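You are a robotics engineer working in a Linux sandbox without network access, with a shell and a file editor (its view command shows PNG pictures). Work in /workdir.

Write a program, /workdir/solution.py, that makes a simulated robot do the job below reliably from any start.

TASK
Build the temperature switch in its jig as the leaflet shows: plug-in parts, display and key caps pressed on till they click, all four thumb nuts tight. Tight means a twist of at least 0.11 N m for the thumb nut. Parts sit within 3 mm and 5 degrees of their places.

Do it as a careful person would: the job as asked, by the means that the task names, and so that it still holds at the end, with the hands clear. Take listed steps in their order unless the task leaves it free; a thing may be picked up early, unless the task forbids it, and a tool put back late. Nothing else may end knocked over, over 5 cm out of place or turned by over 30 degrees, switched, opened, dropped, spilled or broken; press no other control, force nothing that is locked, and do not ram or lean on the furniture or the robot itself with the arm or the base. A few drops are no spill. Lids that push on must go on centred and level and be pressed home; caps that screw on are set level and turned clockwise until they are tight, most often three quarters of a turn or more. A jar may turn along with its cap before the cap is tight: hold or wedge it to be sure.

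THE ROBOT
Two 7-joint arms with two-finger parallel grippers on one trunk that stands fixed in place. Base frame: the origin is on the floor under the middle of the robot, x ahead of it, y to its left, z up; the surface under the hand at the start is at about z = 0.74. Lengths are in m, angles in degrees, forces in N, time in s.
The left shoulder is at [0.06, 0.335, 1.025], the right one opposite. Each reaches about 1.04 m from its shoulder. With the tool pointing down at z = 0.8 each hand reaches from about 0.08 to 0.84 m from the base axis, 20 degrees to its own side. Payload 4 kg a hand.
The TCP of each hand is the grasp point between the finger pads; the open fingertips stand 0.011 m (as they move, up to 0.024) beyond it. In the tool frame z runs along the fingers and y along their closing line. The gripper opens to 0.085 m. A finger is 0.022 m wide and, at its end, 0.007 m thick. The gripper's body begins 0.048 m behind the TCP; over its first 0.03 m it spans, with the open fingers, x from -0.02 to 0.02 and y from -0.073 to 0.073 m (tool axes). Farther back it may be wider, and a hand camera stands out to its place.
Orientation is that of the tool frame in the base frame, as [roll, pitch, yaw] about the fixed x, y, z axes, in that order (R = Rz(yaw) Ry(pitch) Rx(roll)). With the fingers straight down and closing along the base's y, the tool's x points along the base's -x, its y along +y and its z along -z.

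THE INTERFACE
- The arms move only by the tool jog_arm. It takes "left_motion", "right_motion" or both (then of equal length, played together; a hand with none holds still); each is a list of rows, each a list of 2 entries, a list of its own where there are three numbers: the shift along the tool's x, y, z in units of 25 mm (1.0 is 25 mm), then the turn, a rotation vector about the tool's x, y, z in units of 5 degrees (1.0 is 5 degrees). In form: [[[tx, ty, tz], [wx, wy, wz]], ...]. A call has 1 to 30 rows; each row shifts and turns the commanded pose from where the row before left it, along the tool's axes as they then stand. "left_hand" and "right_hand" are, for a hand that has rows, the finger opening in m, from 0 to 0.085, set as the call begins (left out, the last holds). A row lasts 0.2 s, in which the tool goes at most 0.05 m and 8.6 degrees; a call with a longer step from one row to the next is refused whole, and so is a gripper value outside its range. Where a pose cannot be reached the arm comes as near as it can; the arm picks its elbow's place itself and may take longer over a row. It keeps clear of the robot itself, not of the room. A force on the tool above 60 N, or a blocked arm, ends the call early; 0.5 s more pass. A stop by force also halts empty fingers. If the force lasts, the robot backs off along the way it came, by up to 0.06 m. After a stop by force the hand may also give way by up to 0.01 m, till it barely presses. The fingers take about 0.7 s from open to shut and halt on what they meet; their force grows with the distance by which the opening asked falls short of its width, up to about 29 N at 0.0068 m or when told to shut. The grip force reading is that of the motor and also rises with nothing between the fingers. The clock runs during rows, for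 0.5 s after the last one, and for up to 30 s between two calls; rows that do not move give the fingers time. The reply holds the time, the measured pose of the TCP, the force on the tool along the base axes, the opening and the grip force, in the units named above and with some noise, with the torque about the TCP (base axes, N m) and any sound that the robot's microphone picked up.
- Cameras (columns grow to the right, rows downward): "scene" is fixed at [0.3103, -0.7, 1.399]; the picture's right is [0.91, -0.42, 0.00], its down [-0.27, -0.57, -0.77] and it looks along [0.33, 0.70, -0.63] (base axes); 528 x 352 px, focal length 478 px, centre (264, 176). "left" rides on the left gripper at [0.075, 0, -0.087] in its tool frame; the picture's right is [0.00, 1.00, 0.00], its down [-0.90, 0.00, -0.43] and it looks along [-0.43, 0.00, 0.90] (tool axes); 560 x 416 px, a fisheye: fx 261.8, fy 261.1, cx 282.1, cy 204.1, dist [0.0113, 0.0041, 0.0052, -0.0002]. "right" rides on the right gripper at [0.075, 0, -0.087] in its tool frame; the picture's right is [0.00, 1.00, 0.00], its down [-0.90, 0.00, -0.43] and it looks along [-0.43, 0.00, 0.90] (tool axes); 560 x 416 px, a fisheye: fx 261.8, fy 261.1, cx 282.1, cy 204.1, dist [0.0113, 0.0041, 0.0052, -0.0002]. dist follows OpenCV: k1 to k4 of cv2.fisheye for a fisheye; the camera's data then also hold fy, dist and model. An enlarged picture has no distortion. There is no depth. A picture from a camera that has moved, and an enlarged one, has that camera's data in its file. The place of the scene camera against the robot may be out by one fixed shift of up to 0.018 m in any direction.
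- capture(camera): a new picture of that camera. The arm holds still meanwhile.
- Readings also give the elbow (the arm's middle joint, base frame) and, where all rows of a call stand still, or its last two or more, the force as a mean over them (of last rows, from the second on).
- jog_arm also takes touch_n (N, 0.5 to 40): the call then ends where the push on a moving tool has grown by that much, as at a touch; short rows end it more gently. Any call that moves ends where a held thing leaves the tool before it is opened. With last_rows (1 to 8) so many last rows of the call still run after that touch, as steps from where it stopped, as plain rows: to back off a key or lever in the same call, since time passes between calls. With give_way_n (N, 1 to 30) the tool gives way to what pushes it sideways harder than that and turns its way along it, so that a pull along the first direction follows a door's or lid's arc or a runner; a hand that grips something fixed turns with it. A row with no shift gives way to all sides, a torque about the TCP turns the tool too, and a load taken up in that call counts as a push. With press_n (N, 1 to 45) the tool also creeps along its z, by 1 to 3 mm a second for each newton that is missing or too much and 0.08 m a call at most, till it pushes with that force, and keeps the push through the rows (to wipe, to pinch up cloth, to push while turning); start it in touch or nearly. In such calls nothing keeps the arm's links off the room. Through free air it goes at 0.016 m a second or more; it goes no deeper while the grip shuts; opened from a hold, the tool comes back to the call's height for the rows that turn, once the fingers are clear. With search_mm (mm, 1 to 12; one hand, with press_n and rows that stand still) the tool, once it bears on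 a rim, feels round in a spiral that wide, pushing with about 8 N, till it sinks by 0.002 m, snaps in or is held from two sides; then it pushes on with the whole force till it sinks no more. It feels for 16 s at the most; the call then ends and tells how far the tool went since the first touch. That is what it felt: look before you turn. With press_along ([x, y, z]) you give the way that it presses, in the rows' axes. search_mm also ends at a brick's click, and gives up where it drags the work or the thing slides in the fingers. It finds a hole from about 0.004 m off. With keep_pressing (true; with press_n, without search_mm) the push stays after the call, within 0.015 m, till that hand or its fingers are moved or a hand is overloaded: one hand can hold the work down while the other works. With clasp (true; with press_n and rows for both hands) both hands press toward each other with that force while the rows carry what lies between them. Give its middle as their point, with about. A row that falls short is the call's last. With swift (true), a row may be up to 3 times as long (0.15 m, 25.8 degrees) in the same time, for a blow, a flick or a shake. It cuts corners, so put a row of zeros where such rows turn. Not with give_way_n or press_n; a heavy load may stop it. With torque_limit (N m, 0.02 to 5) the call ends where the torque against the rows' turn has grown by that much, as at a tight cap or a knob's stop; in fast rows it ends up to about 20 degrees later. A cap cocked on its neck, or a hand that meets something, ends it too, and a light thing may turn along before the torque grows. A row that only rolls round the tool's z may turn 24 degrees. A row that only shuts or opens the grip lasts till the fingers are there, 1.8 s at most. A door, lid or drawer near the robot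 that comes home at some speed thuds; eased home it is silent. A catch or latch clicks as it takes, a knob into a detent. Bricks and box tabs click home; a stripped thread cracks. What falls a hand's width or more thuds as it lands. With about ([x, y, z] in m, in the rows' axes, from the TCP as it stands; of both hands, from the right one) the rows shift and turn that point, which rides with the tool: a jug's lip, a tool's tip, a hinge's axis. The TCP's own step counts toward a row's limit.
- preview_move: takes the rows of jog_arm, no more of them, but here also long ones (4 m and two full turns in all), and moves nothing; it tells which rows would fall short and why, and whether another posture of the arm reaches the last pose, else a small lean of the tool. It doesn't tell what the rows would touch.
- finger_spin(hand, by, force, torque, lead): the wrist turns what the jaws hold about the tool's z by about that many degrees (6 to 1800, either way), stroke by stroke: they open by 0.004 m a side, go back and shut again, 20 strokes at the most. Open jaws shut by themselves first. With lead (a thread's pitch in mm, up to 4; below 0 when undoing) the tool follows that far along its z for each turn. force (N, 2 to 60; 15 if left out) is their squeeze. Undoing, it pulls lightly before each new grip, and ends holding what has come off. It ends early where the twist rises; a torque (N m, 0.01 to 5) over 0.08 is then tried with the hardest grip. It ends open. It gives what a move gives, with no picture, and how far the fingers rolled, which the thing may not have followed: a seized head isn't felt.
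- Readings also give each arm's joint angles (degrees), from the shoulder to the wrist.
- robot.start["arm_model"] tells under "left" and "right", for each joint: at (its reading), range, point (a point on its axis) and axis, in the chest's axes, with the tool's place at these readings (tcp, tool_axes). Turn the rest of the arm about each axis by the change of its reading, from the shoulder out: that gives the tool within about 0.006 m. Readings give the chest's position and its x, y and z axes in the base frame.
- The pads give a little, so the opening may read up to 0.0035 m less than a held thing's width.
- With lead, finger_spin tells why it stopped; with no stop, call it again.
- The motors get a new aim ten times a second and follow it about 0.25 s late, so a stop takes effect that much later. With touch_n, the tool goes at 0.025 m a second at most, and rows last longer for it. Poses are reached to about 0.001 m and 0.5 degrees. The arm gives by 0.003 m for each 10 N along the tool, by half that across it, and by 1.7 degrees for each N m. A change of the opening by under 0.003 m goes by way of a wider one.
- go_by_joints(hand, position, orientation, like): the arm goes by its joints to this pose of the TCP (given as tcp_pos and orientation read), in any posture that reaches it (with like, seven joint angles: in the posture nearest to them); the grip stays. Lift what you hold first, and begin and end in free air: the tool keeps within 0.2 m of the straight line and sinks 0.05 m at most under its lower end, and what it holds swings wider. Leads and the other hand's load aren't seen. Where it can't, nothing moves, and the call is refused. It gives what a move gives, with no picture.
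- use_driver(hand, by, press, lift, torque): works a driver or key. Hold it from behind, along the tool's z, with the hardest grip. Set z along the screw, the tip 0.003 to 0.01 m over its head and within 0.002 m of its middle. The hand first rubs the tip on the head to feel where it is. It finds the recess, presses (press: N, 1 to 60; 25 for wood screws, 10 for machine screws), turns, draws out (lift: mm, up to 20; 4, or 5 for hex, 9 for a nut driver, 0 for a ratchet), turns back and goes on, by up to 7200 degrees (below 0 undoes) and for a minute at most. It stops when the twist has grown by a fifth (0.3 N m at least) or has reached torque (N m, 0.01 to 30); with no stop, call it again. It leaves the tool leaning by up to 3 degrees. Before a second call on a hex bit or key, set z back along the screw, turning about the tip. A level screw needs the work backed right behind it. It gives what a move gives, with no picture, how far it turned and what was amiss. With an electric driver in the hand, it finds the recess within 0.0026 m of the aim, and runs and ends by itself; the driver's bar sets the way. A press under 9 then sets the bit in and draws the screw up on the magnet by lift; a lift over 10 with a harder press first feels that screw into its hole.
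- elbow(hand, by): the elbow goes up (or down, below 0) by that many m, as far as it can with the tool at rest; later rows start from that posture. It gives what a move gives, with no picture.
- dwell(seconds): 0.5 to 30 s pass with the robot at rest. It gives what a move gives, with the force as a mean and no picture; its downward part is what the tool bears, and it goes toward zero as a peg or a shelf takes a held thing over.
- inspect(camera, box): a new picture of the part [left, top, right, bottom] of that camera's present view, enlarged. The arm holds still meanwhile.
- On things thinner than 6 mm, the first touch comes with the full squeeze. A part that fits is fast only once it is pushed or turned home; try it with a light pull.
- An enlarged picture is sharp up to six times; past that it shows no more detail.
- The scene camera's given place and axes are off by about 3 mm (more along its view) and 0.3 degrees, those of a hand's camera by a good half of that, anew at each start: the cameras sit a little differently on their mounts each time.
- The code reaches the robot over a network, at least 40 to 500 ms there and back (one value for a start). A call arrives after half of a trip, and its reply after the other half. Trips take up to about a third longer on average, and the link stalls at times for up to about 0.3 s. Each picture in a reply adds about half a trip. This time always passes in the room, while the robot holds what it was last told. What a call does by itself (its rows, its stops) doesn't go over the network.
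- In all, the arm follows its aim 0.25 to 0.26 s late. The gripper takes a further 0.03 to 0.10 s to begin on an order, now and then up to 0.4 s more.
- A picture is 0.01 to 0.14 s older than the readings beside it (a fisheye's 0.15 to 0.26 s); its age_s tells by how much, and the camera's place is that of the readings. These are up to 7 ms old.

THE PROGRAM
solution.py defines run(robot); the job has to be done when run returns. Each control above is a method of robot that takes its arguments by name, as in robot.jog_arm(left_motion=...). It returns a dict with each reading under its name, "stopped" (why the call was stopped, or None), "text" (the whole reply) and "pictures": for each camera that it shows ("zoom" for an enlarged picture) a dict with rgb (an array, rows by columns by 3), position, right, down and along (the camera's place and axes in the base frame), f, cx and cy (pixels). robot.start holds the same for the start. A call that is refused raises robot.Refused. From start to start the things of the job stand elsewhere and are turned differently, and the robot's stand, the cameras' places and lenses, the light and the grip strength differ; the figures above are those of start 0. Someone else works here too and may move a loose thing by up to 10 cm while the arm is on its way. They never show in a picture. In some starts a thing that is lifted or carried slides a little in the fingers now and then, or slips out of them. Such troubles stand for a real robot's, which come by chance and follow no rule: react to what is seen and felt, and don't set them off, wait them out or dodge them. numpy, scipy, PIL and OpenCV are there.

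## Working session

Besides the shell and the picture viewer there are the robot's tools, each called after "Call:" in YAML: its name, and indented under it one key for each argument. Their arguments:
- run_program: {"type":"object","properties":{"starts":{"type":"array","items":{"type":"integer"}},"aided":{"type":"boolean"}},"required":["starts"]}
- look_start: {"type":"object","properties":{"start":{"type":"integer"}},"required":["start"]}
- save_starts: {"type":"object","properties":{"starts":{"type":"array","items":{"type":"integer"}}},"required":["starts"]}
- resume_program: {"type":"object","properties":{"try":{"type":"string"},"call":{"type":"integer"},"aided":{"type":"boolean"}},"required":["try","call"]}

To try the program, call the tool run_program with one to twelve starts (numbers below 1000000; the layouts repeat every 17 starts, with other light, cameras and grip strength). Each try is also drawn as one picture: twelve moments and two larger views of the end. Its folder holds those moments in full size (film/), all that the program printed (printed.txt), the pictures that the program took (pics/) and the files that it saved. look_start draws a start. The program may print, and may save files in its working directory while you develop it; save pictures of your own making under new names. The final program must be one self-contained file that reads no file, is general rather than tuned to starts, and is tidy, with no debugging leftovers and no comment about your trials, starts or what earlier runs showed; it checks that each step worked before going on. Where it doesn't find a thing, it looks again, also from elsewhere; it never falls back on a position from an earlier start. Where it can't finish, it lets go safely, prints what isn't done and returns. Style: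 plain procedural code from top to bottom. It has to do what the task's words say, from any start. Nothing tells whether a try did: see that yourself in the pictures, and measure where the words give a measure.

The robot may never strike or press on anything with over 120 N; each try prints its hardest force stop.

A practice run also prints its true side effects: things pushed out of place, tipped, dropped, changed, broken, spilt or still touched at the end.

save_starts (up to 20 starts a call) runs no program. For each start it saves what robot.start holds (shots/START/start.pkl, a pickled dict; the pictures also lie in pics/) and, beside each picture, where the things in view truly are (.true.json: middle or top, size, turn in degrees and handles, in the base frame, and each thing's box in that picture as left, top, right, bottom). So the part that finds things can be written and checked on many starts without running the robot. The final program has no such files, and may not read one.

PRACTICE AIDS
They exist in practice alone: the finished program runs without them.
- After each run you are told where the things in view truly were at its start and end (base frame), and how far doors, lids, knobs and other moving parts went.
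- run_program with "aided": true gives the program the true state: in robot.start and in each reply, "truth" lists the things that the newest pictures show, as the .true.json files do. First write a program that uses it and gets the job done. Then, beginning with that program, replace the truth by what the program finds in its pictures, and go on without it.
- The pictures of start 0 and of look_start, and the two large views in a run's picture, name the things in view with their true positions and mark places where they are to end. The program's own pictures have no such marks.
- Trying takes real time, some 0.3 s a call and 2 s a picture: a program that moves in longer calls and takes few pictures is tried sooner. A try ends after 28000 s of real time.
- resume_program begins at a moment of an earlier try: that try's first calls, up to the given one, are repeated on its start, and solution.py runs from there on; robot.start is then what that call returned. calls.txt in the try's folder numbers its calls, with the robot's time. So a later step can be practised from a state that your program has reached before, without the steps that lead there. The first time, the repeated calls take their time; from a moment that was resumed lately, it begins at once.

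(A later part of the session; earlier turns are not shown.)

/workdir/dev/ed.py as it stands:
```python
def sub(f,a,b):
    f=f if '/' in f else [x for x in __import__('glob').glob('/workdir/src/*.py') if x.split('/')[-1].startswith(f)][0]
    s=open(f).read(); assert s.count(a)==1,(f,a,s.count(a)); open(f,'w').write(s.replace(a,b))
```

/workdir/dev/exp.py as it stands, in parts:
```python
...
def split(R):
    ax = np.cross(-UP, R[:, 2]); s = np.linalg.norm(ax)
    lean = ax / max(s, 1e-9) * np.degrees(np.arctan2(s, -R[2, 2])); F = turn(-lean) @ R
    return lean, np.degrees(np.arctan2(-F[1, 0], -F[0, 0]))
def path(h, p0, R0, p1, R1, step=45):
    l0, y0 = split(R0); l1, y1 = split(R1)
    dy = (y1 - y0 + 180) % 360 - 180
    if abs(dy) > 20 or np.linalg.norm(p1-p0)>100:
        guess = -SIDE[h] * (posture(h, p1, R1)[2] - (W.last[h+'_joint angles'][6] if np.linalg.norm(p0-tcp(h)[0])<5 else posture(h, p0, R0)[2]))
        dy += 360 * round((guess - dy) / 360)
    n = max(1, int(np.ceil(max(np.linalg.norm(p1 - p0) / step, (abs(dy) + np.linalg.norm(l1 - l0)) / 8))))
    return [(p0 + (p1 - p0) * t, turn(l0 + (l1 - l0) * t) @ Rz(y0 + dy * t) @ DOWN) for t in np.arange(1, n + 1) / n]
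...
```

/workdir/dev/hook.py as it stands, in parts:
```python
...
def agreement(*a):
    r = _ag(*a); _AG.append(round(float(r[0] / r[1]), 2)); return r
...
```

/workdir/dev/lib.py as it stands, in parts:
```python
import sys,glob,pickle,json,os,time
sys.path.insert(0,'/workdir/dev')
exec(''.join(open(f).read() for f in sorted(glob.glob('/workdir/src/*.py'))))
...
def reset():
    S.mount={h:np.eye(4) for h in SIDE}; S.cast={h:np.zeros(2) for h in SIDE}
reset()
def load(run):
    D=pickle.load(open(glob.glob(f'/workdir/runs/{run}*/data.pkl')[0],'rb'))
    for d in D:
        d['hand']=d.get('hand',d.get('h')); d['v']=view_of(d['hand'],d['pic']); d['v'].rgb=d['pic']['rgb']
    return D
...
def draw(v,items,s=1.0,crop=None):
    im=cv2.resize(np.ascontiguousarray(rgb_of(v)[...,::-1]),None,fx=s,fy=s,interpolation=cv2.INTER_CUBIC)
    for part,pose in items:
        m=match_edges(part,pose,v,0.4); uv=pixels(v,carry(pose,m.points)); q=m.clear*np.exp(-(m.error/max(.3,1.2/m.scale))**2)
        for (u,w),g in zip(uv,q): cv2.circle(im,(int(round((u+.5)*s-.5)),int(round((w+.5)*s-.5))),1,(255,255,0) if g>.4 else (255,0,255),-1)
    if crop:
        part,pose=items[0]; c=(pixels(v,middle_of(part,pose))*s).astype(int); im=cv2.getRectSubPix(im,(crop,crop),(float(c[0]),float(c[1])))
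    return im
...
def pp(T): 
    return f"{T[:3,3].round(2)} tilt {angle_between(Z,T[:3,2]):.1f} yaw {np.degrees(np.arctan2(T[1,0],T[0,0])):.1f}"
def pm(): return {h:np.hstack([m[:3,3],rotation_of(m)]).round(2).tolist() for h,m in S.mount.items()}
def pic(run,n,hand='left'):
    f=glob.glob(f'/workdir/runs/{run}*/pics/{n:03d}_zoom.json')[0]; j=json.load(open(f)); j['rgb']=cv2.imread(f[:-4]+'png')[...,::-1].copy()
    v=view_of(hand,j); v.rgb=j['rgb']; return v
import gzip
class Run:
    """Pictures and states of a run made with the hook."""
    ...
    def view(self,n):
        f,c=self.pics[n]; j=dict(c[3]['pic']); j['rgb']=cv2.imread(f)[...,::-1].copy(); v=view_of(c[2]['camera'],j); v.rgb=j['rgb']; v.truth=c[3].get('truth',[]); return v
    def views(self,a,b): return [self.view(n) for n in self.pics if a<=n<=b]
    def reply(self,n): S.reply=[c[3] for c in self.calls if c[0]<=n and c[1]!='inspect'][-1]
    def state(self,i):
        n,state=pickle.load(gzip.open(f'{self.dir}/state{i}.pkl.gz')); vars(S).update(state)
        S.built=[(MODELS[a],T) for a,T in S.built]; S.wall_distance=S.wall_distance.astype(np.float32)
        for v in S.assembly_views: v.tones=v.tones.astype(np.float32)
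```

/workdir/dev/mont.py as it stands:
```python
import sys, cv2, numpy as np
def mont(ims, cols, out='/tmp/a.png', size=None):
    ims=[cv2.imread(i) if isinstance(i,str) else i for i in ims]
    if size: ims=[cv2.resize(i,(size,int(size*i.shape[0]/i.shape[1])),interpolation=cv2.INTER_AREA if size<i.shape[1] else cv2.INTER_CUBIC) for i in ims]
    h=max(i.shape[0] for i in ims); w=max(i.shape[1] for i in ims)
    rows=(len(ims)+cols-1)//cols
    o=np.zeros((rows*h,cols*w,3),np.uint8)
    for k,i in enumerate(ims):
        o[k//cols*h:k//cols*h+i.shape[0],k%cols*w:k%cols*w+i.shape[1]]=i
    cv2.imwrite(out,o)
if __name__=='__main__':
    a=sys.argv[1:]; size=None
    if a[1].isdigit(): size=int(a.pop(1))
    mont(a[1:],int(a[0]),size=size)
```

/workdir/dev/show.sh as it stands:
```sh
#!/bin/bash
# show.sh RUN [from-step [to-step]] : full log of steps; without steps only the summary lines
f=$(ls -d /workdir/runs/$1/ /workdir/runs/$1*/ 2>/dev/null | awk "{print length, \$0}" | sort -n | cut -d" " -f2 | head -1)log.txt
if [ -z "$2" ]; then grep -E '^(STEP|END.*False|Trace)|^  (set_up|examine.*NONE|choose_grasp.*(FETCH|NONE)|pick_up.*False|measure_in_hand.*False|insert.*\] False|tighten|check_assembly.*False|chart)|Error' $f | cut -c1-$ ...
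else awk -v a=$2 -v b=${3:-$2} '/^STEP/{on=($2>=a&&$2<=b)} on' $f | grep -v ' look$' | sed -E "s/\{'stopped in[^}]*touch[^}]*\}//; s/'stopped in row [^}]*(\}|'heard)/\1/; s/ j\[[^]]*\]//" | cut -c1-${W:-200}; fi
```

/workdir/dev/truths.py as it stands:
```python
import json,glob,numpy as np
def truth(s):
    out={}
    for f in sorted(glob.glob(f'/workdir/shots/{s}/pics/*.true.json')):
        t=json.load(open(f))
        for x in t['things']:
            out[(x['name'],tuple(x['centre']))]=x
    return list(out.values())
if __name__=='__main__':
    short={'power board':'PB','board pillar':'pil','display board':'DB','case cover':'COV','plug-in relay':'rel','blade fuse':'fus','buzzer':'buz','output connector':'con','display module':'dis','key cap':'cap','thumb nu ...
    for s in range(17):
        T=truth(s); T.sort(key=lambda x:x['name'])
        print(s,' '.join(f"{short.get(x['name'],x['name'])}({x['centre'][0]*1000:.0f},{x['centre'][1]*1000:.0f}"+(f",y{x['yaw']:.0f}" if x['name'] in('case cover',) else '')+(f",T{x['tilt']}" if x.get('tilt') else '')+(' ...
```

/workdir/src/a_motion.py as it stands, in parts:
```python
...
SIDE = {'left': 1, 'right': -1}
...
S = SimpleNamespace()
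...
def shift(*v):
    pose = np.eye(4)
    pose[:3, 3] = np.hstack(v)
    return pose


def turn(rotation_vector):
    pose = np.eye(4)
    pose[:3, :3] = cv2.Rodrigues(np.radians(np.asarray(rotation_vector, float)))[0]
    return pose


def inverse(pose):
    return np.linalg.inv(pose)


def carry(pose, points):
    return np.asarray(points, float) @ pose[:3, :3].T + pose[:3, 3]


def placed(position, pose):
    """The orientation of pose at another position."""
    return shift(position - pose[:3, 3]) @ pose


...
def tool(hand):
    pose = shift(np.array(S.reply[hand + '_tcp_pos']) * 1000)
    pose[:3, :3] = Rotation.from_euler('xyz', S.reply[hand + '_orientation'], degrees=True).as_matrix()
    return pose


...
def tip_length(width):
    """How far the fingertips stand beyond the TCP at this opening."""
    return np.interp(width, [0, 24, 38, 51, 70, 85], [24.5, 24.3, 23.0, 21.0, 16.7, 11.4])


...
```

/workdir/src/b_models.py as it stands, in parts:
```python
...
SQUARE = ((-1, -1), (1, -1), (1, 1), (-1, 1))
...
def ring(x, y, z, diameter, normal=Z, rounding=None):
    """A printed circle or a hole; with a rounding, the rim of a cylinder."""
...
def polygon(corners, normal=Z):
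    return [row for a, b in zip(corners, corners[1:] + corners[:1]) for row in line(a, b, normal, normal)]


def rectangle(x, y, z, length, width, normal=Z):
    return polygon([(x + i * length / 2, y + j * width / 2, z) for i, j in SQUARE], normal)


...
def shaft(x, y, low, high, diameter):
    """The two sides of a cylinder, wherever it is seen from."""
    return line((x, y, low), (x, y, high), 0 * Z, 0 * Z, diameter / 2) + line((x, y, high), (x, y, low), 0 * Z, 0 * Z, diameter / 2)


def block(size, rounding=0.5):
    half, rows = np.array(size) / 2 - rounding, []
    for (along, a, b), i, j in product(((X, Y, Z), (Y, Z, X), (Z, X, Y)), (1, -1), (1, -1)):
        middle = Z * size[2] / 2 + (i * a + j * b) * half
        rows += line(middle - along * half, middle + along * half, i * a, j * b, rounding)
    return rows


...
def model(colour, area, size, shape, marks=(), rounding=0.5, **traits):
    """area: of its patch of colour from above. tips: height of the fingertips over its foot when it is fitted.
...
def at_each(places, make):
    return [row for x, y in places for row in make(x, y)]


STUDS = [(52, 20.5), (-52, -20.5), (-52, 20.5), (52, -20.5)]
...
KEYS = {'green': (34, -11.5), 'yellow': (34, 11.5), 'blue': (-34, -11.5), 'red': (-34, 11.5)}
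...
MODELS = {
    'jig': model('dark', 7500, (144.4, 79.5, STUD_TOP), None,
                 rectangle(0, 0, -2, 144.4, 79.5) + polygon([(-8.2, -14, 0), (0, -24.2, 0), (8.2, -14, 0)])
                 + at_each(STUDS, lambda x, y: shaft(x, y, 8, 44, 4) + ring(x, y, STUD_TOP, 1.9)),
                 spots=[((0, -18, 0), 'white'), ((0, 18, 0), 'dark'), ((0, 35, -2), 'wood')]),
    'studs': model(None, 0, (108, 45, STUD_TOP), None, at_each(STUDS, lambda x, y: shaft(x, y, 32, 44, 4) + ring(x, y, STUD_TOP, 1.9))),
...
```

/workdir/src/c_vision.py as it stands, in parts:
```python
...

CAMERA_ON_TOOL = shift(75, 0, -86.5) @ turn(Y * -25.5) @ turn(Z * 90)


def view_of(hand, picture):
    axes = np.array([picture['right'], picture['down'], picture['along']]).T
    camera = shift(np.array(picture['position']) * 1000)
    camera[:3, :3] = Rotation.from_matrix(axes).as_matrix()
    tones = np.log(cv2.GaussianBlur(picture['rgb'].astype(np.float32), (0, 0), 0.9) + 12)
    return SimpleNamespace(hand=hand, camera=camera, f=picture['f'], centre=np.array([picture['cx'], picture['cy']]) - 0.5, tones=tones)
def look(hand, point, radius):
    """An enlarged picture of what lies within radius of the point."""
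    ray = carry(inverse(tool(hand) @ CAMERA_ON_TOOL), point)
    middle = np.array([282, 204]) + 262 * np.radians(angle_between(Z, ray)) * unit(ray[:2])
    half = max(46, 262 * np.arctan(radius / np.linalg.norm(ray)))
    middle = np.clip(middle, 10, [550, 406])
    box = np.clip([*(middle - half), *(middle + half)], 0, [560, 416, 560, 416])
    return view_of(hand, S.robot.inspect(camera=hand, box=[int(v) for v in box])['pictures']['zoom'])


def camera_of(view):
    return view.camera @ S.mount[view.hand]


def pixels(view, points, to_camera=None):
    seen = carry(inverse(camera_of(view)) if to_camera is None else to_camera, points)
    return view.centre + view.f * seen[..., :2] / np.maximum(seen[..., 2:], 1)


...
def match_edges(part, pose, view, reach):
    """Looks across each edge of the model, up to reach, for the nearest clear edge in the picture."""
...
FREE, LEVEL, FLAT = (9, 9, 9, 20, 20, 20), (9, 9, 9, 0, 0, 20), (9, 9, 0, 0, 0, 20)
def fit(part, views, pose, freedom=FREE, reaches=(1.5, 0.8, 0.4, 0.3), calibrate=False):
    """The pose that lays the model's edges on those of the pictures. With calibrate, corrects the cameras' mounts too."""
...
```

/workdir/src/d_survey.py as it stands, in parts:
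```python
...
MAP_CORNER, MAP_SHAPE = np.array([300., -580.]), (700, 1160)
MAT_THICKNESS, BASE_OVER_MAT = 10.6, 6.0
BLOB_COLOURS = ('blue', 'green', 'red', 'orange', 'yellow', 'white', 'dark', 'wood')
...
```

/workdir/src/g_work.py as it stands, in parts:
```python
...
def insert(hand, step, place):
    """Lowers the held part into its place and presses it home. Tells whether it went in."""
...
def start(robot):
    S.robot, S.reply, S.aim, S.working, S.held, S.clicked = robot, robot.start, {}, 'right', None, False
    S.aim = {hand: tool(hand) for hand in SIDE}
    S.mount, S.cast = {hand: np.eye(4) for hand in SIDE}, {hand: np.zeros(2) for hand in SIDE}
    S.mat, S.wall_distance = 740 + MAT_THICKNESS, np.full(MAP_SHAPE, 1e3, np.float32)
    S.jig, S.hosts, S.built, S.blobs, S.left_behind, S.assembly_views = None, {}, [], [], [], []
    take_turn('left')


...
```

```bash
cd /workdir && cat > /tmp/q.py <<'EOF'
import sys; sys.path.insert(0,'/workdir/dev')
from lib import *
for run,y0 in(('017_start25',-30),('017_start13',20),('017_start10',-80),('017_start1',70)):
    R=Run(run); R.state(0); J=S.jig.copy(); n0=[int(l.split()[-3]) for l in open(R.dir+'/log.txt') if l.startswith('STEP 0')][0]
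    ns=[n for n in R.pics if 15<=n<=n0-5]
    for h in SIDE:
        for mode in('given','tool'):
            V=[]
            for n in ns:
                v=R.view(n)
                if v.hand!=h: continue
                R.reply(n)
                if mode=='tool': v.camera=placed(carry(tool(h),[75.1,0,-86.5]),v.camera)
                V.append(v)
            reset(); p=fit(MODELS['jig'],V,J,FLAT,(5,4,3,2,1.2,.8,.5,.4,.3),True)
            res=np.array([fit(MODELS['jig'],[v],p,FLAT,(1,.6,.4,.3))[:2,3]-p[:2,3] for v in V])
            a=agreement(MODELS['jig'],V,p)
            print(run,h,mode,len(V),p[:3,3]-[590,y0,756.5],pm()[h],'res',np.abs(res).max(0),f'{a[0]/a[1]:.2f}')
EOF
python3 /tmp/q.py
```

```text
017_start25 left given 5 [ 0.07 -0.02  0.  ] [-0.52, 0.37, -0.08, 0.0, 0.04, -0.12] res [0.11 0.16] 0.85
017_start25 left tool 5 [-0.07  0.03  0.  ] [-0.41, 0.06, -0.11, -0.12, -0.0, -0.1] res [0.11 0.14] 0.86
017_start25 right given 5 [0.58 0.27 0.  ] [0.87, -2.32, 1.25, 0.17, -0.11, -0.17] res [0.1  0.51] 0.79
017_start25 right tool 5 [-0.05  0.22  0.  ] [0.56, -2.33, 1.57, 0.2, -0.05, -0.1] res [0.18 0.16] 0.83
017_start13 left given 5 [ 0.23 -0.11 -0.3 ] [1.77, -1.9, 4.59, -0.09, -0.24, -0.02] res [0.17 0.18] 0.82
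017_start13 left tool 5 [ 0.19 -0.03 -0.3 ] [1.59, -2.16, 5.08, -0.14, -0.24, 0.09] res [0.06 0.64] 0.84
017_start13 right given 5 [ 1.04 -0.11 -0.3 ] [0.37, 0.15, 0.82, -0.01, 0.15, -0.15] res [0.18 0.32] 0.81
017_start13 right tool 5 [ 0.06  0.16 -0.3 ] [0.06, 0.21, 1.57, 0.09, 0.15, -0.01] res [0.05 0.14] 0.85
017_start10 left given 5 [ 0.23 -0.17 -0.1 ] [0.08, -0.38, 3.09, -0.23, 0.01, -0.22] res [0.14 0.31] 0.84
017_start10 left tool 5 [ 0.06 -0.07 -0.1 ] [-0.05, -0.18, 3.29, -0.19, 0.11, -0.28] res [0.17 0.11] 0.87
017_start10 right given 5 [ 0.67 -0.47 -0.1 ] [1.13, -0.28, -1.09, -0.08, -0.11, -0.2] res [0.25 0.27] 0.84
017_start10 right tool 5 [ 0.25  0.08 -0.1 ] [0.5, -0.43, -1.01, -0.08, 0.11, -0.23] res [0.12 0.32] 0.81
017_start1 left given 5 [ 0.38  0.28 -0.1 ] [-2.02, -0.05, 0.3, 0.03, 0.21, -0.08] res [0.18 0.3 ] 0.79
017_start1 left tool 5 [ 0.13  0.09 -0.1 ] [-1.78, 0.19, 0.55, 0.1, 0.16, -0.22] res [0.1  0.15] 0.83
017_start1 right given 5 [ 0.63  0.94 -0.1 ] [-0.45, -0.07, 0.69, -0.04, -0.17, 0.11] res [0.1  0.39] 0.80
017_start1 right tool 5 [ 0.15  0.21 -0.1 ] [-0.6, -0.43, 1.08, -0.09, -0.18, -0.0] res [0.11 0.67] 0.78
```

```bash
cd /workdir && W=200 dev/show.sh 017_start13 16 | head -34;  W=200 dev/show.sh 017_start25 16 | head -24
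```

```text
STEP 16 nut call 488 t 974.8
    #489 t978 l r10 {'left_hand': 85.0} [725.4  80.2 861.8] lean [-0.1 -0.1] yaw 90.1 F[-0.4, 1.1, -0.2] w85.2  
    #491 t981 l r9 {'left_hand': 85.0} [663.9 -40.3 862.3] lean [-0.1 -0.1] yaw 90.1 F[-0.6, -0.3, -0.3] w85.2  
  identify [0.5s] ['nut', 'yellow cap'] 2v at [694.17 -34.97 759.2 ] -> nut 0.72 [693.53 -34.63 760.79] tilt 178.3 yaw 5.5
  examine [0.5s] nut -> nut [693.62 -34.64 750.2 ] tilt 0.0 yaw 12.2
  choose_grasp [0.0s] right cost 6.9 direct gap 23 [693.62 -34.64 781.08] lean [-0.  0.] yaw -152.8
    #493 t987 l r19  [ 430.2  401.1 1020.2] lean [-0.1  0. ] yaw 89.9 F[-0.1, 0.2, 1.4] w85.2  
    #494 t992 r r19 {'right_hand': 23.0} [695.7 -34.5 805.8] lean [0.1 0. ] yaw -152.8 F[-0.4, -1.1, 0.3] w22.6  
    #496 t994 r r8 {'touch_n': 4} [694.6 -34.7 780.8] lean [0.  0.1] yaw -152.8 F[0.5, -0.3, -0.2] w22.6  
    #497 t996 r r3  [694.2 -34.8 781. ] lean [0.1 0. ] yaw -152.8 F[-0.4, -0.9, 0.2] w22.6  
    #498 t997 r r3 {'right_hand': 0.0} [694.2 -34.8 780.8] lean [0.1 0. ] yaw -152.8 F[-0.3, 0.6, 0.3] w15.0  
    #499 t999 r r4  [694.5 -35.  787. ] lean [0.1 0. ] yaw -152.8 F[-0.3, -0.2, 0.4] w15.0  
  pick_up [0.0s] True [-0.52  0.01 31.4 ] tilt 180.0 yaw 180.0
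    #500 t1004 r r23  [610.6 -31.7 843.3] lean [ 0.2 -0.2] yaw -44.9 F[-0.1, -0.1, 0.2] w15.0  
  measure_in_hand [0.0s] True [-1.39 -0.04 31.39] tilt 180.0 yaw 180.0 agree 0.6
    #502 t1006 r r6  [609.6 -31.3 836.3] lean [ 0.2 -0.2] yaw -44.9 F[-0.1, 0.1, 0.7] w15.0  
    #503 t1008 r r8 {'touch_n': 4} [610.1 -31.1 831.8] lean [ 0.2 -0.2] yaw -44.9 F[-0.1, 0.1, 0.6] w15.0 {} stopped in row 7 (right hand): TOUCH
  insert [0.0s] True clicked False err [0.49 0.19 3.21]
    #504 t1010 r r3 {'press_n': 4} [610.2 -31.  831.7] lean [ 0.2 -0.2] yaw -44.9 F[-1.9, -0.4, 5.1] w15.0  
    #505 t1073 r r0 {'by': 1080, 'force': 20, 'torque': 0.15, 'lead': 0.7} [610.9 -32.5 829.6] lean [ 0.7 -0.1] yaw 24.8 F[0.1, -0.1, -1.1] w22.4 {'fingers rolled': 1010.0, 'strokes': 6} 
    #506 t1143 r r0 {'by': 1080, 'force': 20, 'torque': 0.15, 'lead': 0.7} [610.4 -32.6 829. ] lean [ 0.4 -0.4] yaw 24.2 F[0.5, -0.2, -0.1] w21.9 {'fingers rolled': 900.0, 'strokes': 6} 
    #507 t1180 r r0 {'by': 1080, 'force': 20, 'torque': 0.15, 'lead': 0.7} [611.  -32.2 827.5] lean [ 0.1 -0.9] yaw 170.0 F[-0.2, 0.0, -0.2] w21.9 {'fingers rolled': 258.0, 'strokes': 4} the twist at 
  tighten [0.1s] True
    #508 t1181 r r2 {'right_hand': 25.4} [611.  -32.2 827.5] lean [ 0.1 -0.9] yaw 170.0 F[0.3, 0.0, 0.0] w25.8  
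    #509 t1182 r r4  [610.8 -32.1 841.2] lean [ 0.1 -0.9] yaw 170.0 F[0.0, 0.0, 0.0] w25.8  
    #510 t1187 r r19 {'right_hand': 85.0} [660.7 -64.7 862. ] lean [ 0.1 -0.1] yaw -90.0 F[-0.5, -0.7, -0.5] w84.6  
    #512 t1190 r r9 {'right_hand': 85.0} [560.5  25.6 862.3] lean [ 0.1 -0.1] yaw -90.0 F[-0.3, -0.5, 0.4] w84.6  
  check_assembly [0.1s] nut good False err [ 0.04 -0.03 -2.24] tilt 1.6 yaw -0.0 | studs [590.41  19.63 756.2 ] tilt 0.0 yaw -89.9 | power board [591.65  19.46 760.59] tilt 0.0 yaw -90.0 | display boa
    #514 t1193 r r11 {'right_hand': 85.0} [ 680.8 -118.2  861.9] lean [ 0.1 -0.1] yaw -90.0 F[0.1, -0.7, -0.2] w84.6  
    #516 t1196 r r9 {'right_hand': 85.0} [581.2 -27.7 861.7] lean [ 0.1 -0.1] yaw -90.0 F[0.3, 0.2, -0.7] w84.6  
  identify [1.0s] ['nut', 'yellow cap'] 2v at [611.16 -32.32 800.96] -> nut 0.59 [610.87 -32.81 795.06] tilt 3.6 yaw -24.1
  examine [1.0s] nut -> nut [610.93 -32.6  794.97] tilt 0.0 yaw -17.0
  choose_grasp [0.0s] right cost 1.5 direct gap 23 [610.93 -32.6  825.85] lean [ 0. -0.] yaw -92.0
    #518 t1199 r r6 {'right_hand': 23.0} [610.5 -33.5 849.4] lean [ 0.1 -0. ] yaw -92.1 F[-0.5, -0.3, -0.4] w23.6  
STEP 16 nut call 536 t 1099.5
    #537 t1105 l r18  [ 429.5  402.  1019.4] lean [-0.2 -0.2] yaw 90.0 F[-0.4, 1.0, 0.7] w85.1  
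    #538 t1108 r r13 {'right_hand': 85.0} [ 686.  -355.6  862.6] lean [-0.1 -0. ] yaw -89.9 F[0.5, 0.2, 1.0] w84.9  
    #540 t1111 r r9 {'right_hand': 85.0} [ 587.  -304.8  863.4] lean [-0.1 -0. ] yaw -90.0 F[0.2, 1.1, -0.7] w84.9  
  identify [0.4s] ['nut', 'yellow cap'] 2v at [ 616.81 -309.73  759.5 ] -> nut 0.63 [ 616.32 -308.04  761.21] tilt 176.2 yaw -9.6
  examine [0.5s] nut -> nut [ 616.17 -307.94  750.5 ] tilt 0.0 yaw -21.2
  choose_grasp [0.0s] right cost 0.9 direct gap 23 [ 616.17 -307.94  781.38] lean [-0.  0.] yaw -156.2
    #542 t1116 r r16 {'right_hand': 23.0} [ 617.3 -307.1  804.5] lean [ 0.1 -0.2] yaw -156.0 F[-0.1, 0.0, -0.7] w23.2  
    #544 t1119 r r8 {'touch_n': 4} [ 615.9 -307.1  780.5] lean [ 0.1 -0.2] yaw -156.0 F[0.2, 0.2, 0.9] w23.2  
    #545 t1121 r r3 {'right_hand': 0.0} [ 616.9 -306.6  781.2] lean [ 0.1 -0.2] yaw -156.0 F[1.4, 1.5, 1.2] w14.7  
    #546 t1122 r r4  [ 616.8 -307.3  785.9] lean [ 0.1 -0.2] yaw -156.0 F[0.4, 0.5, -0.3] w14.7  
  pick_up [0.0s] True [-0.14  0.   30.09] tilt 180.0 yaw 0.0
    #547 t1127 r r19  [611.6 -80.7 843.1] lean [-0.3  0.1] yaw 135.0 F[-0.7, -0.1, -0.1] w14.7  
  measure_in_hand [0.1s] True [-7.34 -0.78 38.65] tilt 174.3 yaw 0.0 agree 0.7
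    #549 t1129 r r5  [612.8 -83.9 843.2] lean [-4.  -3.9] yaw 134.7 F[0.1, 0.0, 0.0] w14.7  
    #550 t1131 r r3  [611.8 -84.3 844.2] lean [-4.  -3.9] yaw 134.7 F[0.5, 0.9, -0.5] w14.7  
    #551 t1132 r r3  [612.9 -84.7 843.9] lean [-4.  -3.9] yaw 134.7 F[0.8, -0.2, 0.3] w14.7  
    #552 t1134 r r3  [611.9 -84.1 844.1] lean [-4.  -3.9] yaw 134.7 F[-0.4, -0.1, 0.0] w14.7  
    #553 t1135 r r3  [612.7 -84.9 843. ] lean [-3.9 -4. ] yaw 135.2 F[-0.2, 0.2, -0.5] w14.7  
    #554 t1136 r r3  [612.6 -84.7 843.2] lean [-3.9 -4. ] yaw 135.2 F[-0.1, -0.4, 0.2] w14.7  
    #555 t1138 r r3  [611.4 -84.2 843. ] lean [-4.  -3.9] yaw 134.7 F[0.3, -0.9, 0.3] w14.7  
    #556 t1140 r r8 {'touch_n': 4} [611.8 -85.3 834.3] lean [-4.  -3.9] yaw 134.7 F[-0.2, 0.7, -0.3] w14.7  
  insert [0.1s] True clicked False err [-0.47 -0.61 -2.38]
    #557 t1142 r r3 {'press_n': 4} [612.5 -85.9 830.8] lean [-4.1 -4. ] yaw 134.6 F[-0.1, -1.3, 2.0] w14.7  
```

```bash
cd /workdir && cat > /tmp/q.py <<'EOF'
import sys; sys.path.insert(0,'/workdir/dev')
from lib import *
ims=[]
for run,ns in(('017_start13',(490,492,495,501,515,517)),('017_start25',(539,541,543,548))):
    R=Run(run)
    for n in ns:
        v=R.view(n); k=340 if n in(495,501,543,548) else 220; ims.append(cv2.resize(cv2.getRectSubPix(v.rgb[...,::-1].copy(),(k,k),(280.,280.)),(360,360),interpolation=cv2.INTER_CUBIC))
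mont(ims,5)
EOF
python3 /tmp/q.py
```

```text
(no output)
```

View /tmp/a.png

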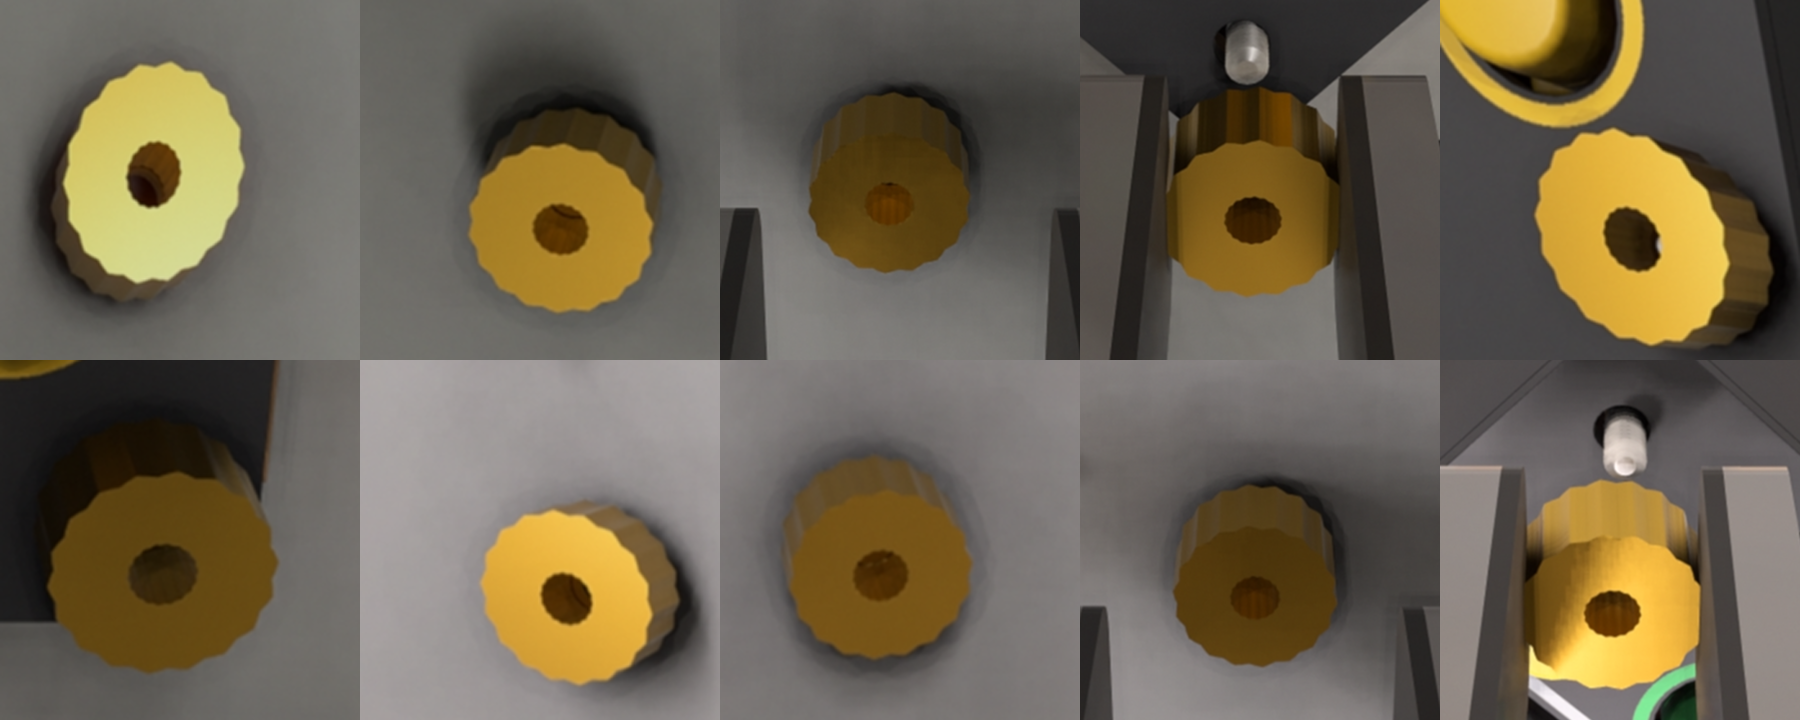

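```bash
cd /workdir && python3 - <<'EOF'
import sys; sys.path.insert(0,'dev')
from ed import sub
sub('c_','''CAMERA_ON_TOOL = shift(75, 0, -86.5) @ turn(Y * -25.5) @ turn(Z * 90)


def view_of(hand, picture):
    axes = np.array([picture['right'], picture['down'], picture['along']]).T
    camera = shift(np.array(picture['position']) * 1000)
    camera[:3, :3] = Rotation.from_matrix(axes).as_matrix()
''','''def stated_camera(picture):
    camera = shift(np.array(picture['position']) * 1000)
    camera[:3, :3] = Rotation.from_matrix(np.array([picture['right'], picture['down'], picture['along']]).T).as_matrix()
    return camera


def view_of(hand, picture):
    """The camera's place is reckoned from the tool's, so that what a hand sees and where it goes agree."""
    camera = placed((tool(hand) @ S.camera_on_tool[hand])[:3, 3], stated_camera(picture))
''')
sub('c_',"inverse(tool(hand) @ CAMERA_ON_TOOL)","inverse(tool(hand) @ S.camera_on_tool[hand])")
sub('g_',"""    S.mount, S.cast =""","""    S.camera_on_tool = {hand: inverse(tool(hand)) @ stated_camera(robot.start['pictures'][hand]) for hand in SIDE}
    S.mount, S.cast =""")
sub('a_',"[24.5, 24.3, 23.0, 21.0, 16.7, 11.4]","[24.0, 23.9, 22.6, 20.6, 16.3, 11.0]")
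sub('d_',"MAT_THICKNESS, BASE_OVER_MAT = 10.6, 6.0","MAT_THICKNESS, BASE_OVER_MAT = 11, 6")
sub('dev/lib.py',"    S.mount={h:np.eye(4) for h in SIDE};","    S.camera_on_tool={h:shift(75,0,-87)@turn(Y*-25.5)@turn(Z*90) for h in SIDE}; S.mount={h:np.eye(4) for h in SIDE};")
sub('dev/lib.py',"f,c=self.pics[n]; j=dict","self.reply(n); f,c=self.pics[n]; j=dict")
sub('dev/lib.py',"d['v']=view_of(d['hand'],d['pic']);","d['v']=old_view(d['hand'],d['pic']);")
sub('dev/lib.py',"def load(run):","""def old_view(h,p):
    T=stated_camera(p)@inverse(S.camera_on_tool[h]); S.reply={h+'_tcp_pos':T[:3,3]/1000,h+'_orientation':Rotation.from_matrix(T[:3,:3]).as_euler('xyz',degrees=True)}
    return view_of(h,p)
def load(run):""")
sub('dev/lib.py',"v=view_of(hand,j); v.rgb=j['rgb']; return v\nimport gzip","v=old_view(hand,j); v.rgb=j['rgb']; return v\nimport gzip")
EOF
cat > dev/inst.py <<'EOF'
"""collect instances (views + pose) of every part from the 017 runs, recalibrated"""
from lib import *
import re
def collect(run):
    R=Run(run); reset(); L=open(R.dir+'/log.txt').read().splitlines()
    n0=[int(l.split()[-3]) for l in L if l.startswith('STEP 0')][0]
    J=[np.array(re.findall(r'-?[\d.]+',l.split(']')[1])[:3],float) for l in L if l.startswith('  set_up')][0]
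    V=R.views(15,n0-5); jig=fit(MODELS['jig'],V,shift(J[:2],757)@turn(Z*-90),FLAT,(5,4,3,2,1.2,.8,.5,.4,.3),True); print(run,pp(jig),pm())
    def bake(v): v.camera=camera_of(v); v.tones=v.tones.astype(np.float16); del v.rgb; return v
    out=[('jig',jig,[bake(v) for v in V])]; looks=[]; pend=None
    for l in L:
        m=re.match(r'\s+#(\d+) look',l)
        if m:
            looks.append(int(m[1]))
            if pend: out.append((*pend[:2],[bake(R.view(n)) for n in pend[2]+[looks[-1]]])); pend=None
        m=re.match(r'  examine \[.*?\] (.*) -> (.*?) \[(.*?)\] tilt ([\d.]+) yaw (-?[\d.]+)',l)
        if m and m[1]==m[2]!='jig' and float(m[4])==0:
            p=np.array(m[3].split(),float)
            if p[2]<762: pend=(m[1],shift(p[:2],760 if 'board' in m[1] else 751 if p[2]>745 else 740)@turn(Z*float(m[5])),looks[-2:])
    return out
if __name__=='__main__':
    I=[i for r in('017_start25','017_start13','017_start10','017_start1') for i in collect(r)]
    pickle.dump(I,open('/tmp/inst.pkl','wb')); from collections import Counter; print(Counter(i[0] for i in I))
EOF
cd dev && python3 inst.py
```

```text
017_start25 [589.92 -29.87 757.  ] tilt 0.0 yaw -90.0 {'left': [-0.4, 0.02, -0.12, -0.12, -0.02, -0.06], 'right': [0.73, -2.48, 1.49, 0.17, -0.09, -0.14]}
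017_start13 [590.11  20.06 757.  ] tilt 0.0 yaw -90.0 {'left': [2.02, -1.64, 4.63, -0.05, -0.37, 0.03], 'right': [0.09, 0.08, 1.24, 0.04, 0.16, -0.05]}
017_start10 [590.15 -79.95 757.  ] tilt 0.0 yaw -89.9 {'left': [-0.12, -0.12, 3.26, -0.13, 0.1, -0.22], 'right': [0.54, -0.22, -1.11, -0.03, 0.08, -0.21]}
017_start1 [590.13  70.21 757.  ] tilt 0.0 yaw -90.0 {'left': [-1.84, 0.23, 0.31, 0.11, 0.18, -0.17], 'right': [-0.64, -0.35, 0.94, -0.07, -0.18, 0.05]}
Counter({'pillar': 23, 'nut': 10, 'green cap': 8, 'buzzer': 5, 'fuse': 5, 'cover': 5, 'jig': 4, 'power board': 4, 'connector': 4, 'relay': 4, 'display board': 4, 'red cap': 4, 'yellow cap': 3, 'blue cap': 3, 'display': 3})
```

```bash
cd /workdir && cat > dev/dims.py <<'EOF'
from lib import *
I=pickle.load(open('/tmp/inst.pkl','rb')); reset()
for i in I:
    for v in i[2]: v.tones=v.tones.astype(np.float32)
def tune(name,make,p,steps,n=6,zfree=False):
    inst=[i for i in I if i[0].endswith(name)][:n]; p=np.array(p,float); poses=[i[1] for i in inst]
    def score(p,keep=False):
        part,dz=make(*p); s=e=0
        for k,i in enumerate(inst):
            q=fit(part,i[2],shift(Z*dz)@poses[k],FLAT,(1.5,.8,.4,.3) if keep else (.5,.3))
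            if keep: poses[k]=shift(-Z*dz)@q
            for v in i[2]:
                m=match_edges(part,q,v,.5); s+=m.lengths@(m.clear*np.exp(-(m.error/.25)**2)); e+=m.lengths.sum()
        return s/e
    s0=best=score(p,True)
    for scale in(4,2,1,.5):
        for rep in range(2):
            for k in range(len(p)):
                for d in(1,-1):
                    q=p.copy(); q[k]+=d*steps[k]*scale; s=score(q)
                    if s>best: best,p=s,q; break
        best=score(p,True)
    print(name,f'{s0:.2f}->{best:.2f}',p,flush=True); part,dz=make(*p)
    return [draw(v,[(part,shift(Z*dz)@poses[0])],1.4 if part.size.max()<25 else .7,300) for v in inst[0][2]]
M=lambda size,shape,marks=(),r=.5:(model(None,0,size,shape,marks,r),0)
T={'nut':(lambda d,h,o:M((d,d,h),cylinder,ring(0,0,h,o),.05),(15,10.5,4.4),(.1,.2,.1)),
'cap':(lambda d,h,r:M((d,d,h),cylinder,(),r),(10.8,12,1),(.1,.1,.15)),
'pillar':(lambda d,h,o,r:M((d,d,h),cylinder,ring(0,0,h,o),r),(10,22,4.7,.5),(.1,.1,.1,.1)),
'buzzer':(lambda d,h,o,r:M((d,d,h),cylinder,ring(0,0,h,o),r),(12,15,2.4,.5),(.1,.1,.1,.1)),
'fuse':(lambda a,b,h,r,y,u,w:M((a,b,h),block,rectangle(0,y,h,u,w)+rectangle(0,-y,h,u,w),r),(5.8,19,18,.5,5.95,1.6,3),(.1,)*7),
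'connector':(lambda a,b,h,r,z,o,zh:M((a,b,h),block,ring(0,5,z,o)+ring(0,-5,z,o)+at_each(SQUARE,lambda x,y:polygon([((a/2+.1)*x,5*y+1.8*i,zh+2*j) for i,j in SQUARE],x*X)),r),(12,20,16,.5,16.3,3.9,10.1),(.1,)*7),
'relay':(lambda a,b,h,r:M((a,b,h),block,MODELS['relay'].edges[len(block((15.5,19,16.5))):].tolist(),r),(15.5,19,16.5,.5),(.1,)*4),
'display':(lambda a,b,h,r,u,w:M((a,b,h),block,rectangle(0,0,h,u,w),r),(44,24,11.5,.5,39,19.2),(.1,)*6),
'power board':(lambda dz,a,b,t,o,z,k:(model(None,0,(a,b,t),None,rectangle(0,0,t,a,b)+at_each(STUDS,lambda x,y:ring(x,y,t,o))+rectangle(-35,0,z,20.06+k,23.55+k)+rectangle(-11,0,z,10.14+k,23.55+k)+ring(11,0,z,17.07+k)+rectangle(35,0,z,16.6+k,24.55+k)),dz),(0,115.5,50.75,1.6,5.4,6.7,0),(.2,.1,.1,0,.1,.1,.1)),
'display board':(lambda dz,a,b,t,o,z,u,w,zk,k:(model(None,0,(a,b,t),None,rectangle(0,0,t,a,b)+at_each(STUDS,lambda x,y:ring(x,y,t,o))+rectangle(0,0,z,u,w)+at_each(KEYS.values(),lambda x,y:rectangle(x,y,zk,k,k))),dz),(0,115.5,50.75,1.6,5.4,5.8,48.5,28.5,4.9,10.75),(.2,.1,.1,0,.1,.1,.1,.1,.1,.1)),
'cover':(lambda a,b,h,r,u,w,o,d1,d2:M((a,b,h),block,rectangle(0,0,h,u,w)+at_each(STUDS,lambda x,y:ring(x,y,h,o))+at_each(KEYS.values(),lambda x,y:ring(x,y,h,d1)+ring(x,y,h,d2)),r),(123.6,58.7,41,.5,51.2,31.3,5.1,17.66,14.3),(.1,)*9),
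}
if __name__=='__main__':
    ims=[]
    for k in sys.argv[2:]: ims+=tune(k,*T[k],n=4 if k!='nut' else 8)
    mont(ims,6,out=sys.argv[1])
EOF
cd dev; (OMP_NUM_THREADS=1 python3 dims.py /tmp/a.png nut cap pillar buzzer fuse connector relay > /tmp/o1 &  OMP_NUM_THREADS=1 python3 dims.py /tmp/b.png display "power board" "display board" cover > /tmp/o2; wait); cat /tmp/o1 /tmp/o2
```

```text
nut 0.51->0.60 [14.6 10.4  4.3]
cap 0.57->0.62 [10.55 11.95  1.37]
pillar 0.61->0.73 [10.  21.3  4.6 -0.1]
buzzer 0.53->0.69 [11.6 14.3  2.4  0.4]
fuse 0.54->0.74 [ 5.15 18.75 17.45  0.25  6.    1.5   2.7 ]
connector 0.56->0.70 [11.75 19.85 15.35  0.75 15.4   3.6   9.2 ]
relay 0.65->0.69 [14.8  18.65 16.2  -0.2 ]
display 0.60->0.70 [44.05 24.   10.8   0.7  39.15 19.1 ]
power board 0.47->0.73 [ -0.8  116.15  50.8    1.6    5.25   6.7    0.3 ]
display board 0.50->0.67 [ -0.9  115.75  50.95   1.6    5.15   5.75  48.6   28.8    4.95  10.9 ]
cover 0.53->0.73 [123.95  58.95  40.3    0.45  51.45  31.5    4.75  17.86  12.9 ]
```

```bash
cd /workdir && sed -i 's/shift(J\[:2\],757)@turn/shift(J[:2],757.7)@turn/; s/out=\[(.jig.,jig,/out=[("jig",shift(-.7*Z)@jig,/' dev/inst.py && cd dev && python3 inst.py >/dev/null && python3 - <<'EOF'
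s=open('dims.py').read()
s=s.replace("T={'nut'","""T={'jig':(lambda zf,a,b,zt,zs,o,sx,sy,d,ta,tb,tc:(model(None,0,(144,80,46),None,rectangle(0,0,zf,a,b)+polygon([(-ta,-tb,zt),(0,-tc,zt),(ta,-tb,zt)])+at_each([(i*sx,j*sy) for i,j in SQUARE],lambda x,y:shaft(x,y,8,44,d)+ring(x,y,zs,o))),0),(-1.3,144.4,79.5,.7,46.6,1.9,52,20.5,4,8.2,14,24.2),(.1,.1,.1,.1,.1,.05,.04,.04,.05,.1,.1,.1)),
'nut'""")
open('dims.py','w').write(s)
EOF
(OMP_NUM_THREADS=1 python3 dims.py /tmp/a.png nut cap pillar buzzer fuse connector relay display > /tmp/o1 &  OMP_NUM_THREADS=1 python3 dims.py /tmp/b.png jig "power board" "display board" cover > /tmp/o2; wait); cat /tmp/o1 /tmp/o2; python3 -c "
from truths import *
print({t['name']:t['size'] for s in (8,15) for t in truth(s)})"
```

```text
nut 0.49->0.59 [14.65 11.1   4.25]
cap 0.63->0.68 [10.8  11.65  0.25]
pillar 0.67->0.74 [ 9.95 22.05  4.6  -0.15]
buzzer 0.64->0.71 [11.8  15.    2.5   0.75]
fuse 0.57->0.77 [ 5.6  18.95 17.95  1.1   6.    1.45  2.85]
connector 0.62->0.73 [11.55 19.95 15.8   0.5  16.    3.6   9.65]
relay 0.64->0.71 [14.95 18.55 16.8   0.4 ]
display 0.71->0.74 [43.95 24.   11.6   0.4  39.05 19.  ]
jig 0.65->0.74 [ -1.6  144.7   79.8    0.4   46.15   1.88  51.96  20.48   3.98   8.7   13.85  24.6 ]
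power board 0.62->0.72 [  0.   115.95  50.8    1.6    5.25   6.55   0.3 ]
display board 0.61->0.64 [ -0.1  115.55  50.9    1.6    5.2    5.85  48.65  28.7    4.95  10.95]
cover 0.55->0.68 [124.    59.    41.1    0.6   51.4   31.5    4.75  17.81  14.1 ]
{'power board': [0.116, 0.051, 0.007], 'board pillar': [0.01, 0.01, 0.022], 'display board': [0.116, 0.051, 0.009], 'case cover': [0.124, 0.059, 0.041], 'plug-in relay': [0.016, 0.019, 0.017], 'blade fuse': [0.006, 0.019, 0.018], 'buzzer': [0.012, 0.012, 0.015], 'output connector': [0.012, 0.02, 0.016], 'display module': [0.044, 0.024, 0.012], 'key cap': [0.011, 0.011, 0.012], 'thumb nut': [0.015, 0.015, 0.011]}
```

View /tmp/a.png

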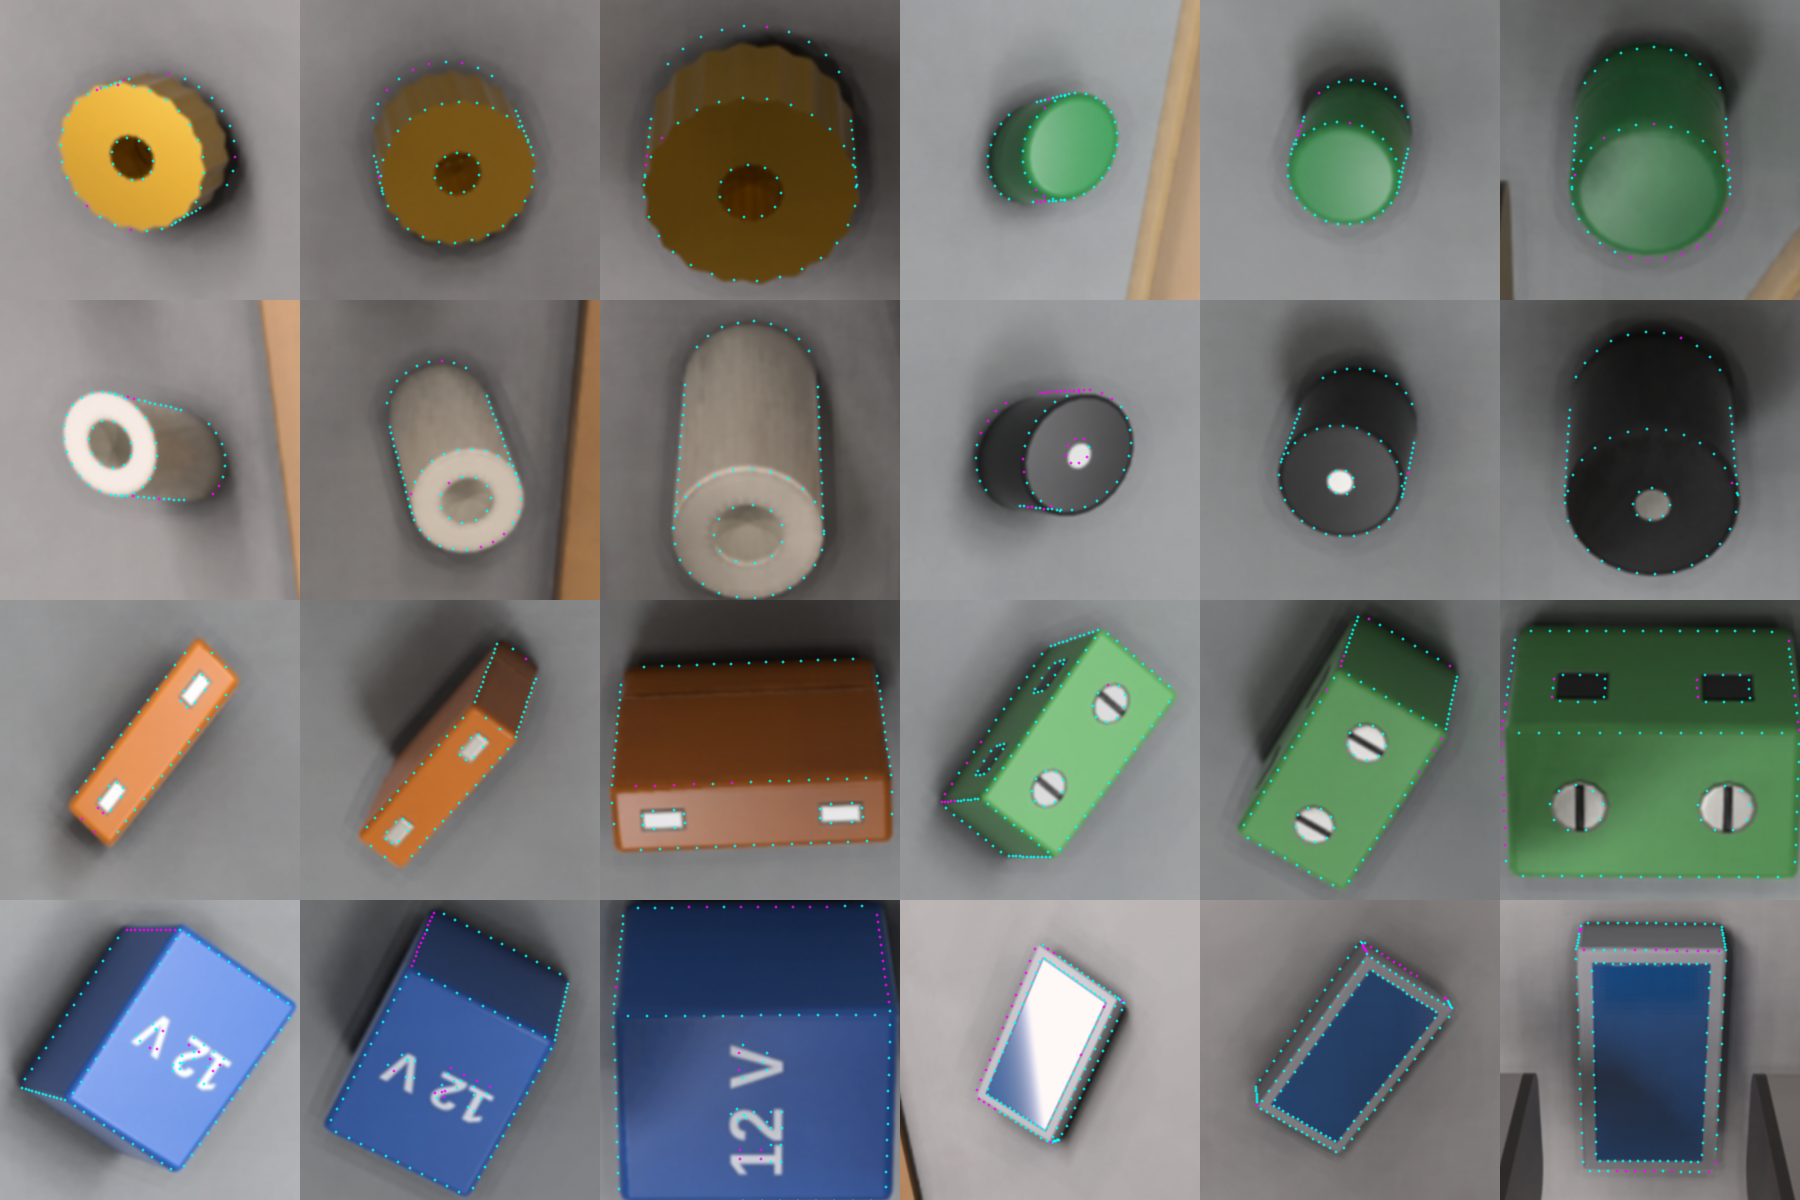

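```bash
cd /workdir && cat > /tmp/q.py <<'EOF'
import sys,re; sys.path.insert(0,'/workdir/dev')
from lib import *
ims=[]
for run in('017_start25','017_start13','017_start10'):
    R=Run(run); looks=[]; k=0
    for l in open(R.dir+'/log.txt'):
        m=re.match(r'\s+#(\d+) look',l)
        if m: looks.append(int(m[1]))
        m=re.match(r"  identify .*'nut'.* (\d)v at .*-> nut ([\d.]+) \[(.*?)\] tilt ([\d.]+)",l)
        if m and (30<float(m[4])<150) and m[1]=='4':
            k+=1
            if k in (1,4,6):
              print(run,looks[-4:],l.strip()[-70:])
              for n in looks[-4:]:
                v=R.view(n); p=pixels(v,np.array(m[3].split(),float)); ims.append(cv2.resize(cv2.getRectSubPix(v.rgb[...,::-1].copy(),(300,300),tuple(p.astype(float))),(230,230),interpolation=cv2.INTER_AREA))
mont(ims,8)
EOF
python3 /tmp/q.py
```

```text
017_start25 [588, 590, 592, 594] .86  759.5 ] -> nut 0.54 [ 613.43 -129.39  757.  ] tilt 91.2 yaw -50.3
017_start25 [624, 626, 628, 630] .47  756.53] -> nut 0.54 [ 613.4  -129.55  756.76] tilt 91.4 yaw -50.0
017_start13 [634, 636, 638, 640]  122.82 759.2 ] -> nut 0.59 [566.78 115.2  756.16] tilt 90.0 yaw 179.6
017_start13 [691, 693, 695, 697]  121.07 756.57] -> nut 0.60 [566.76 115.18 756.32] tilt 90.7 yaw 179.7
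017_start10 [618, 620, 622, 624] 7.    759.4 ] -> nut 0.57 [ 601.56 -181.54  755.85] tilt 89.3 yaw 46.8
017_start10 [676, 678, 680, 682] 5.52  756.61] -> nut 0.60 [ 601.21 -181.2   756.78] tilt 91.1 yaw 46.8
017_start10 [728, 730, 732, 734] .05  755.97] -> nut 0.54 [ 674.38 -144.73  757.85] tilt 90.7 yaw 119.8
```

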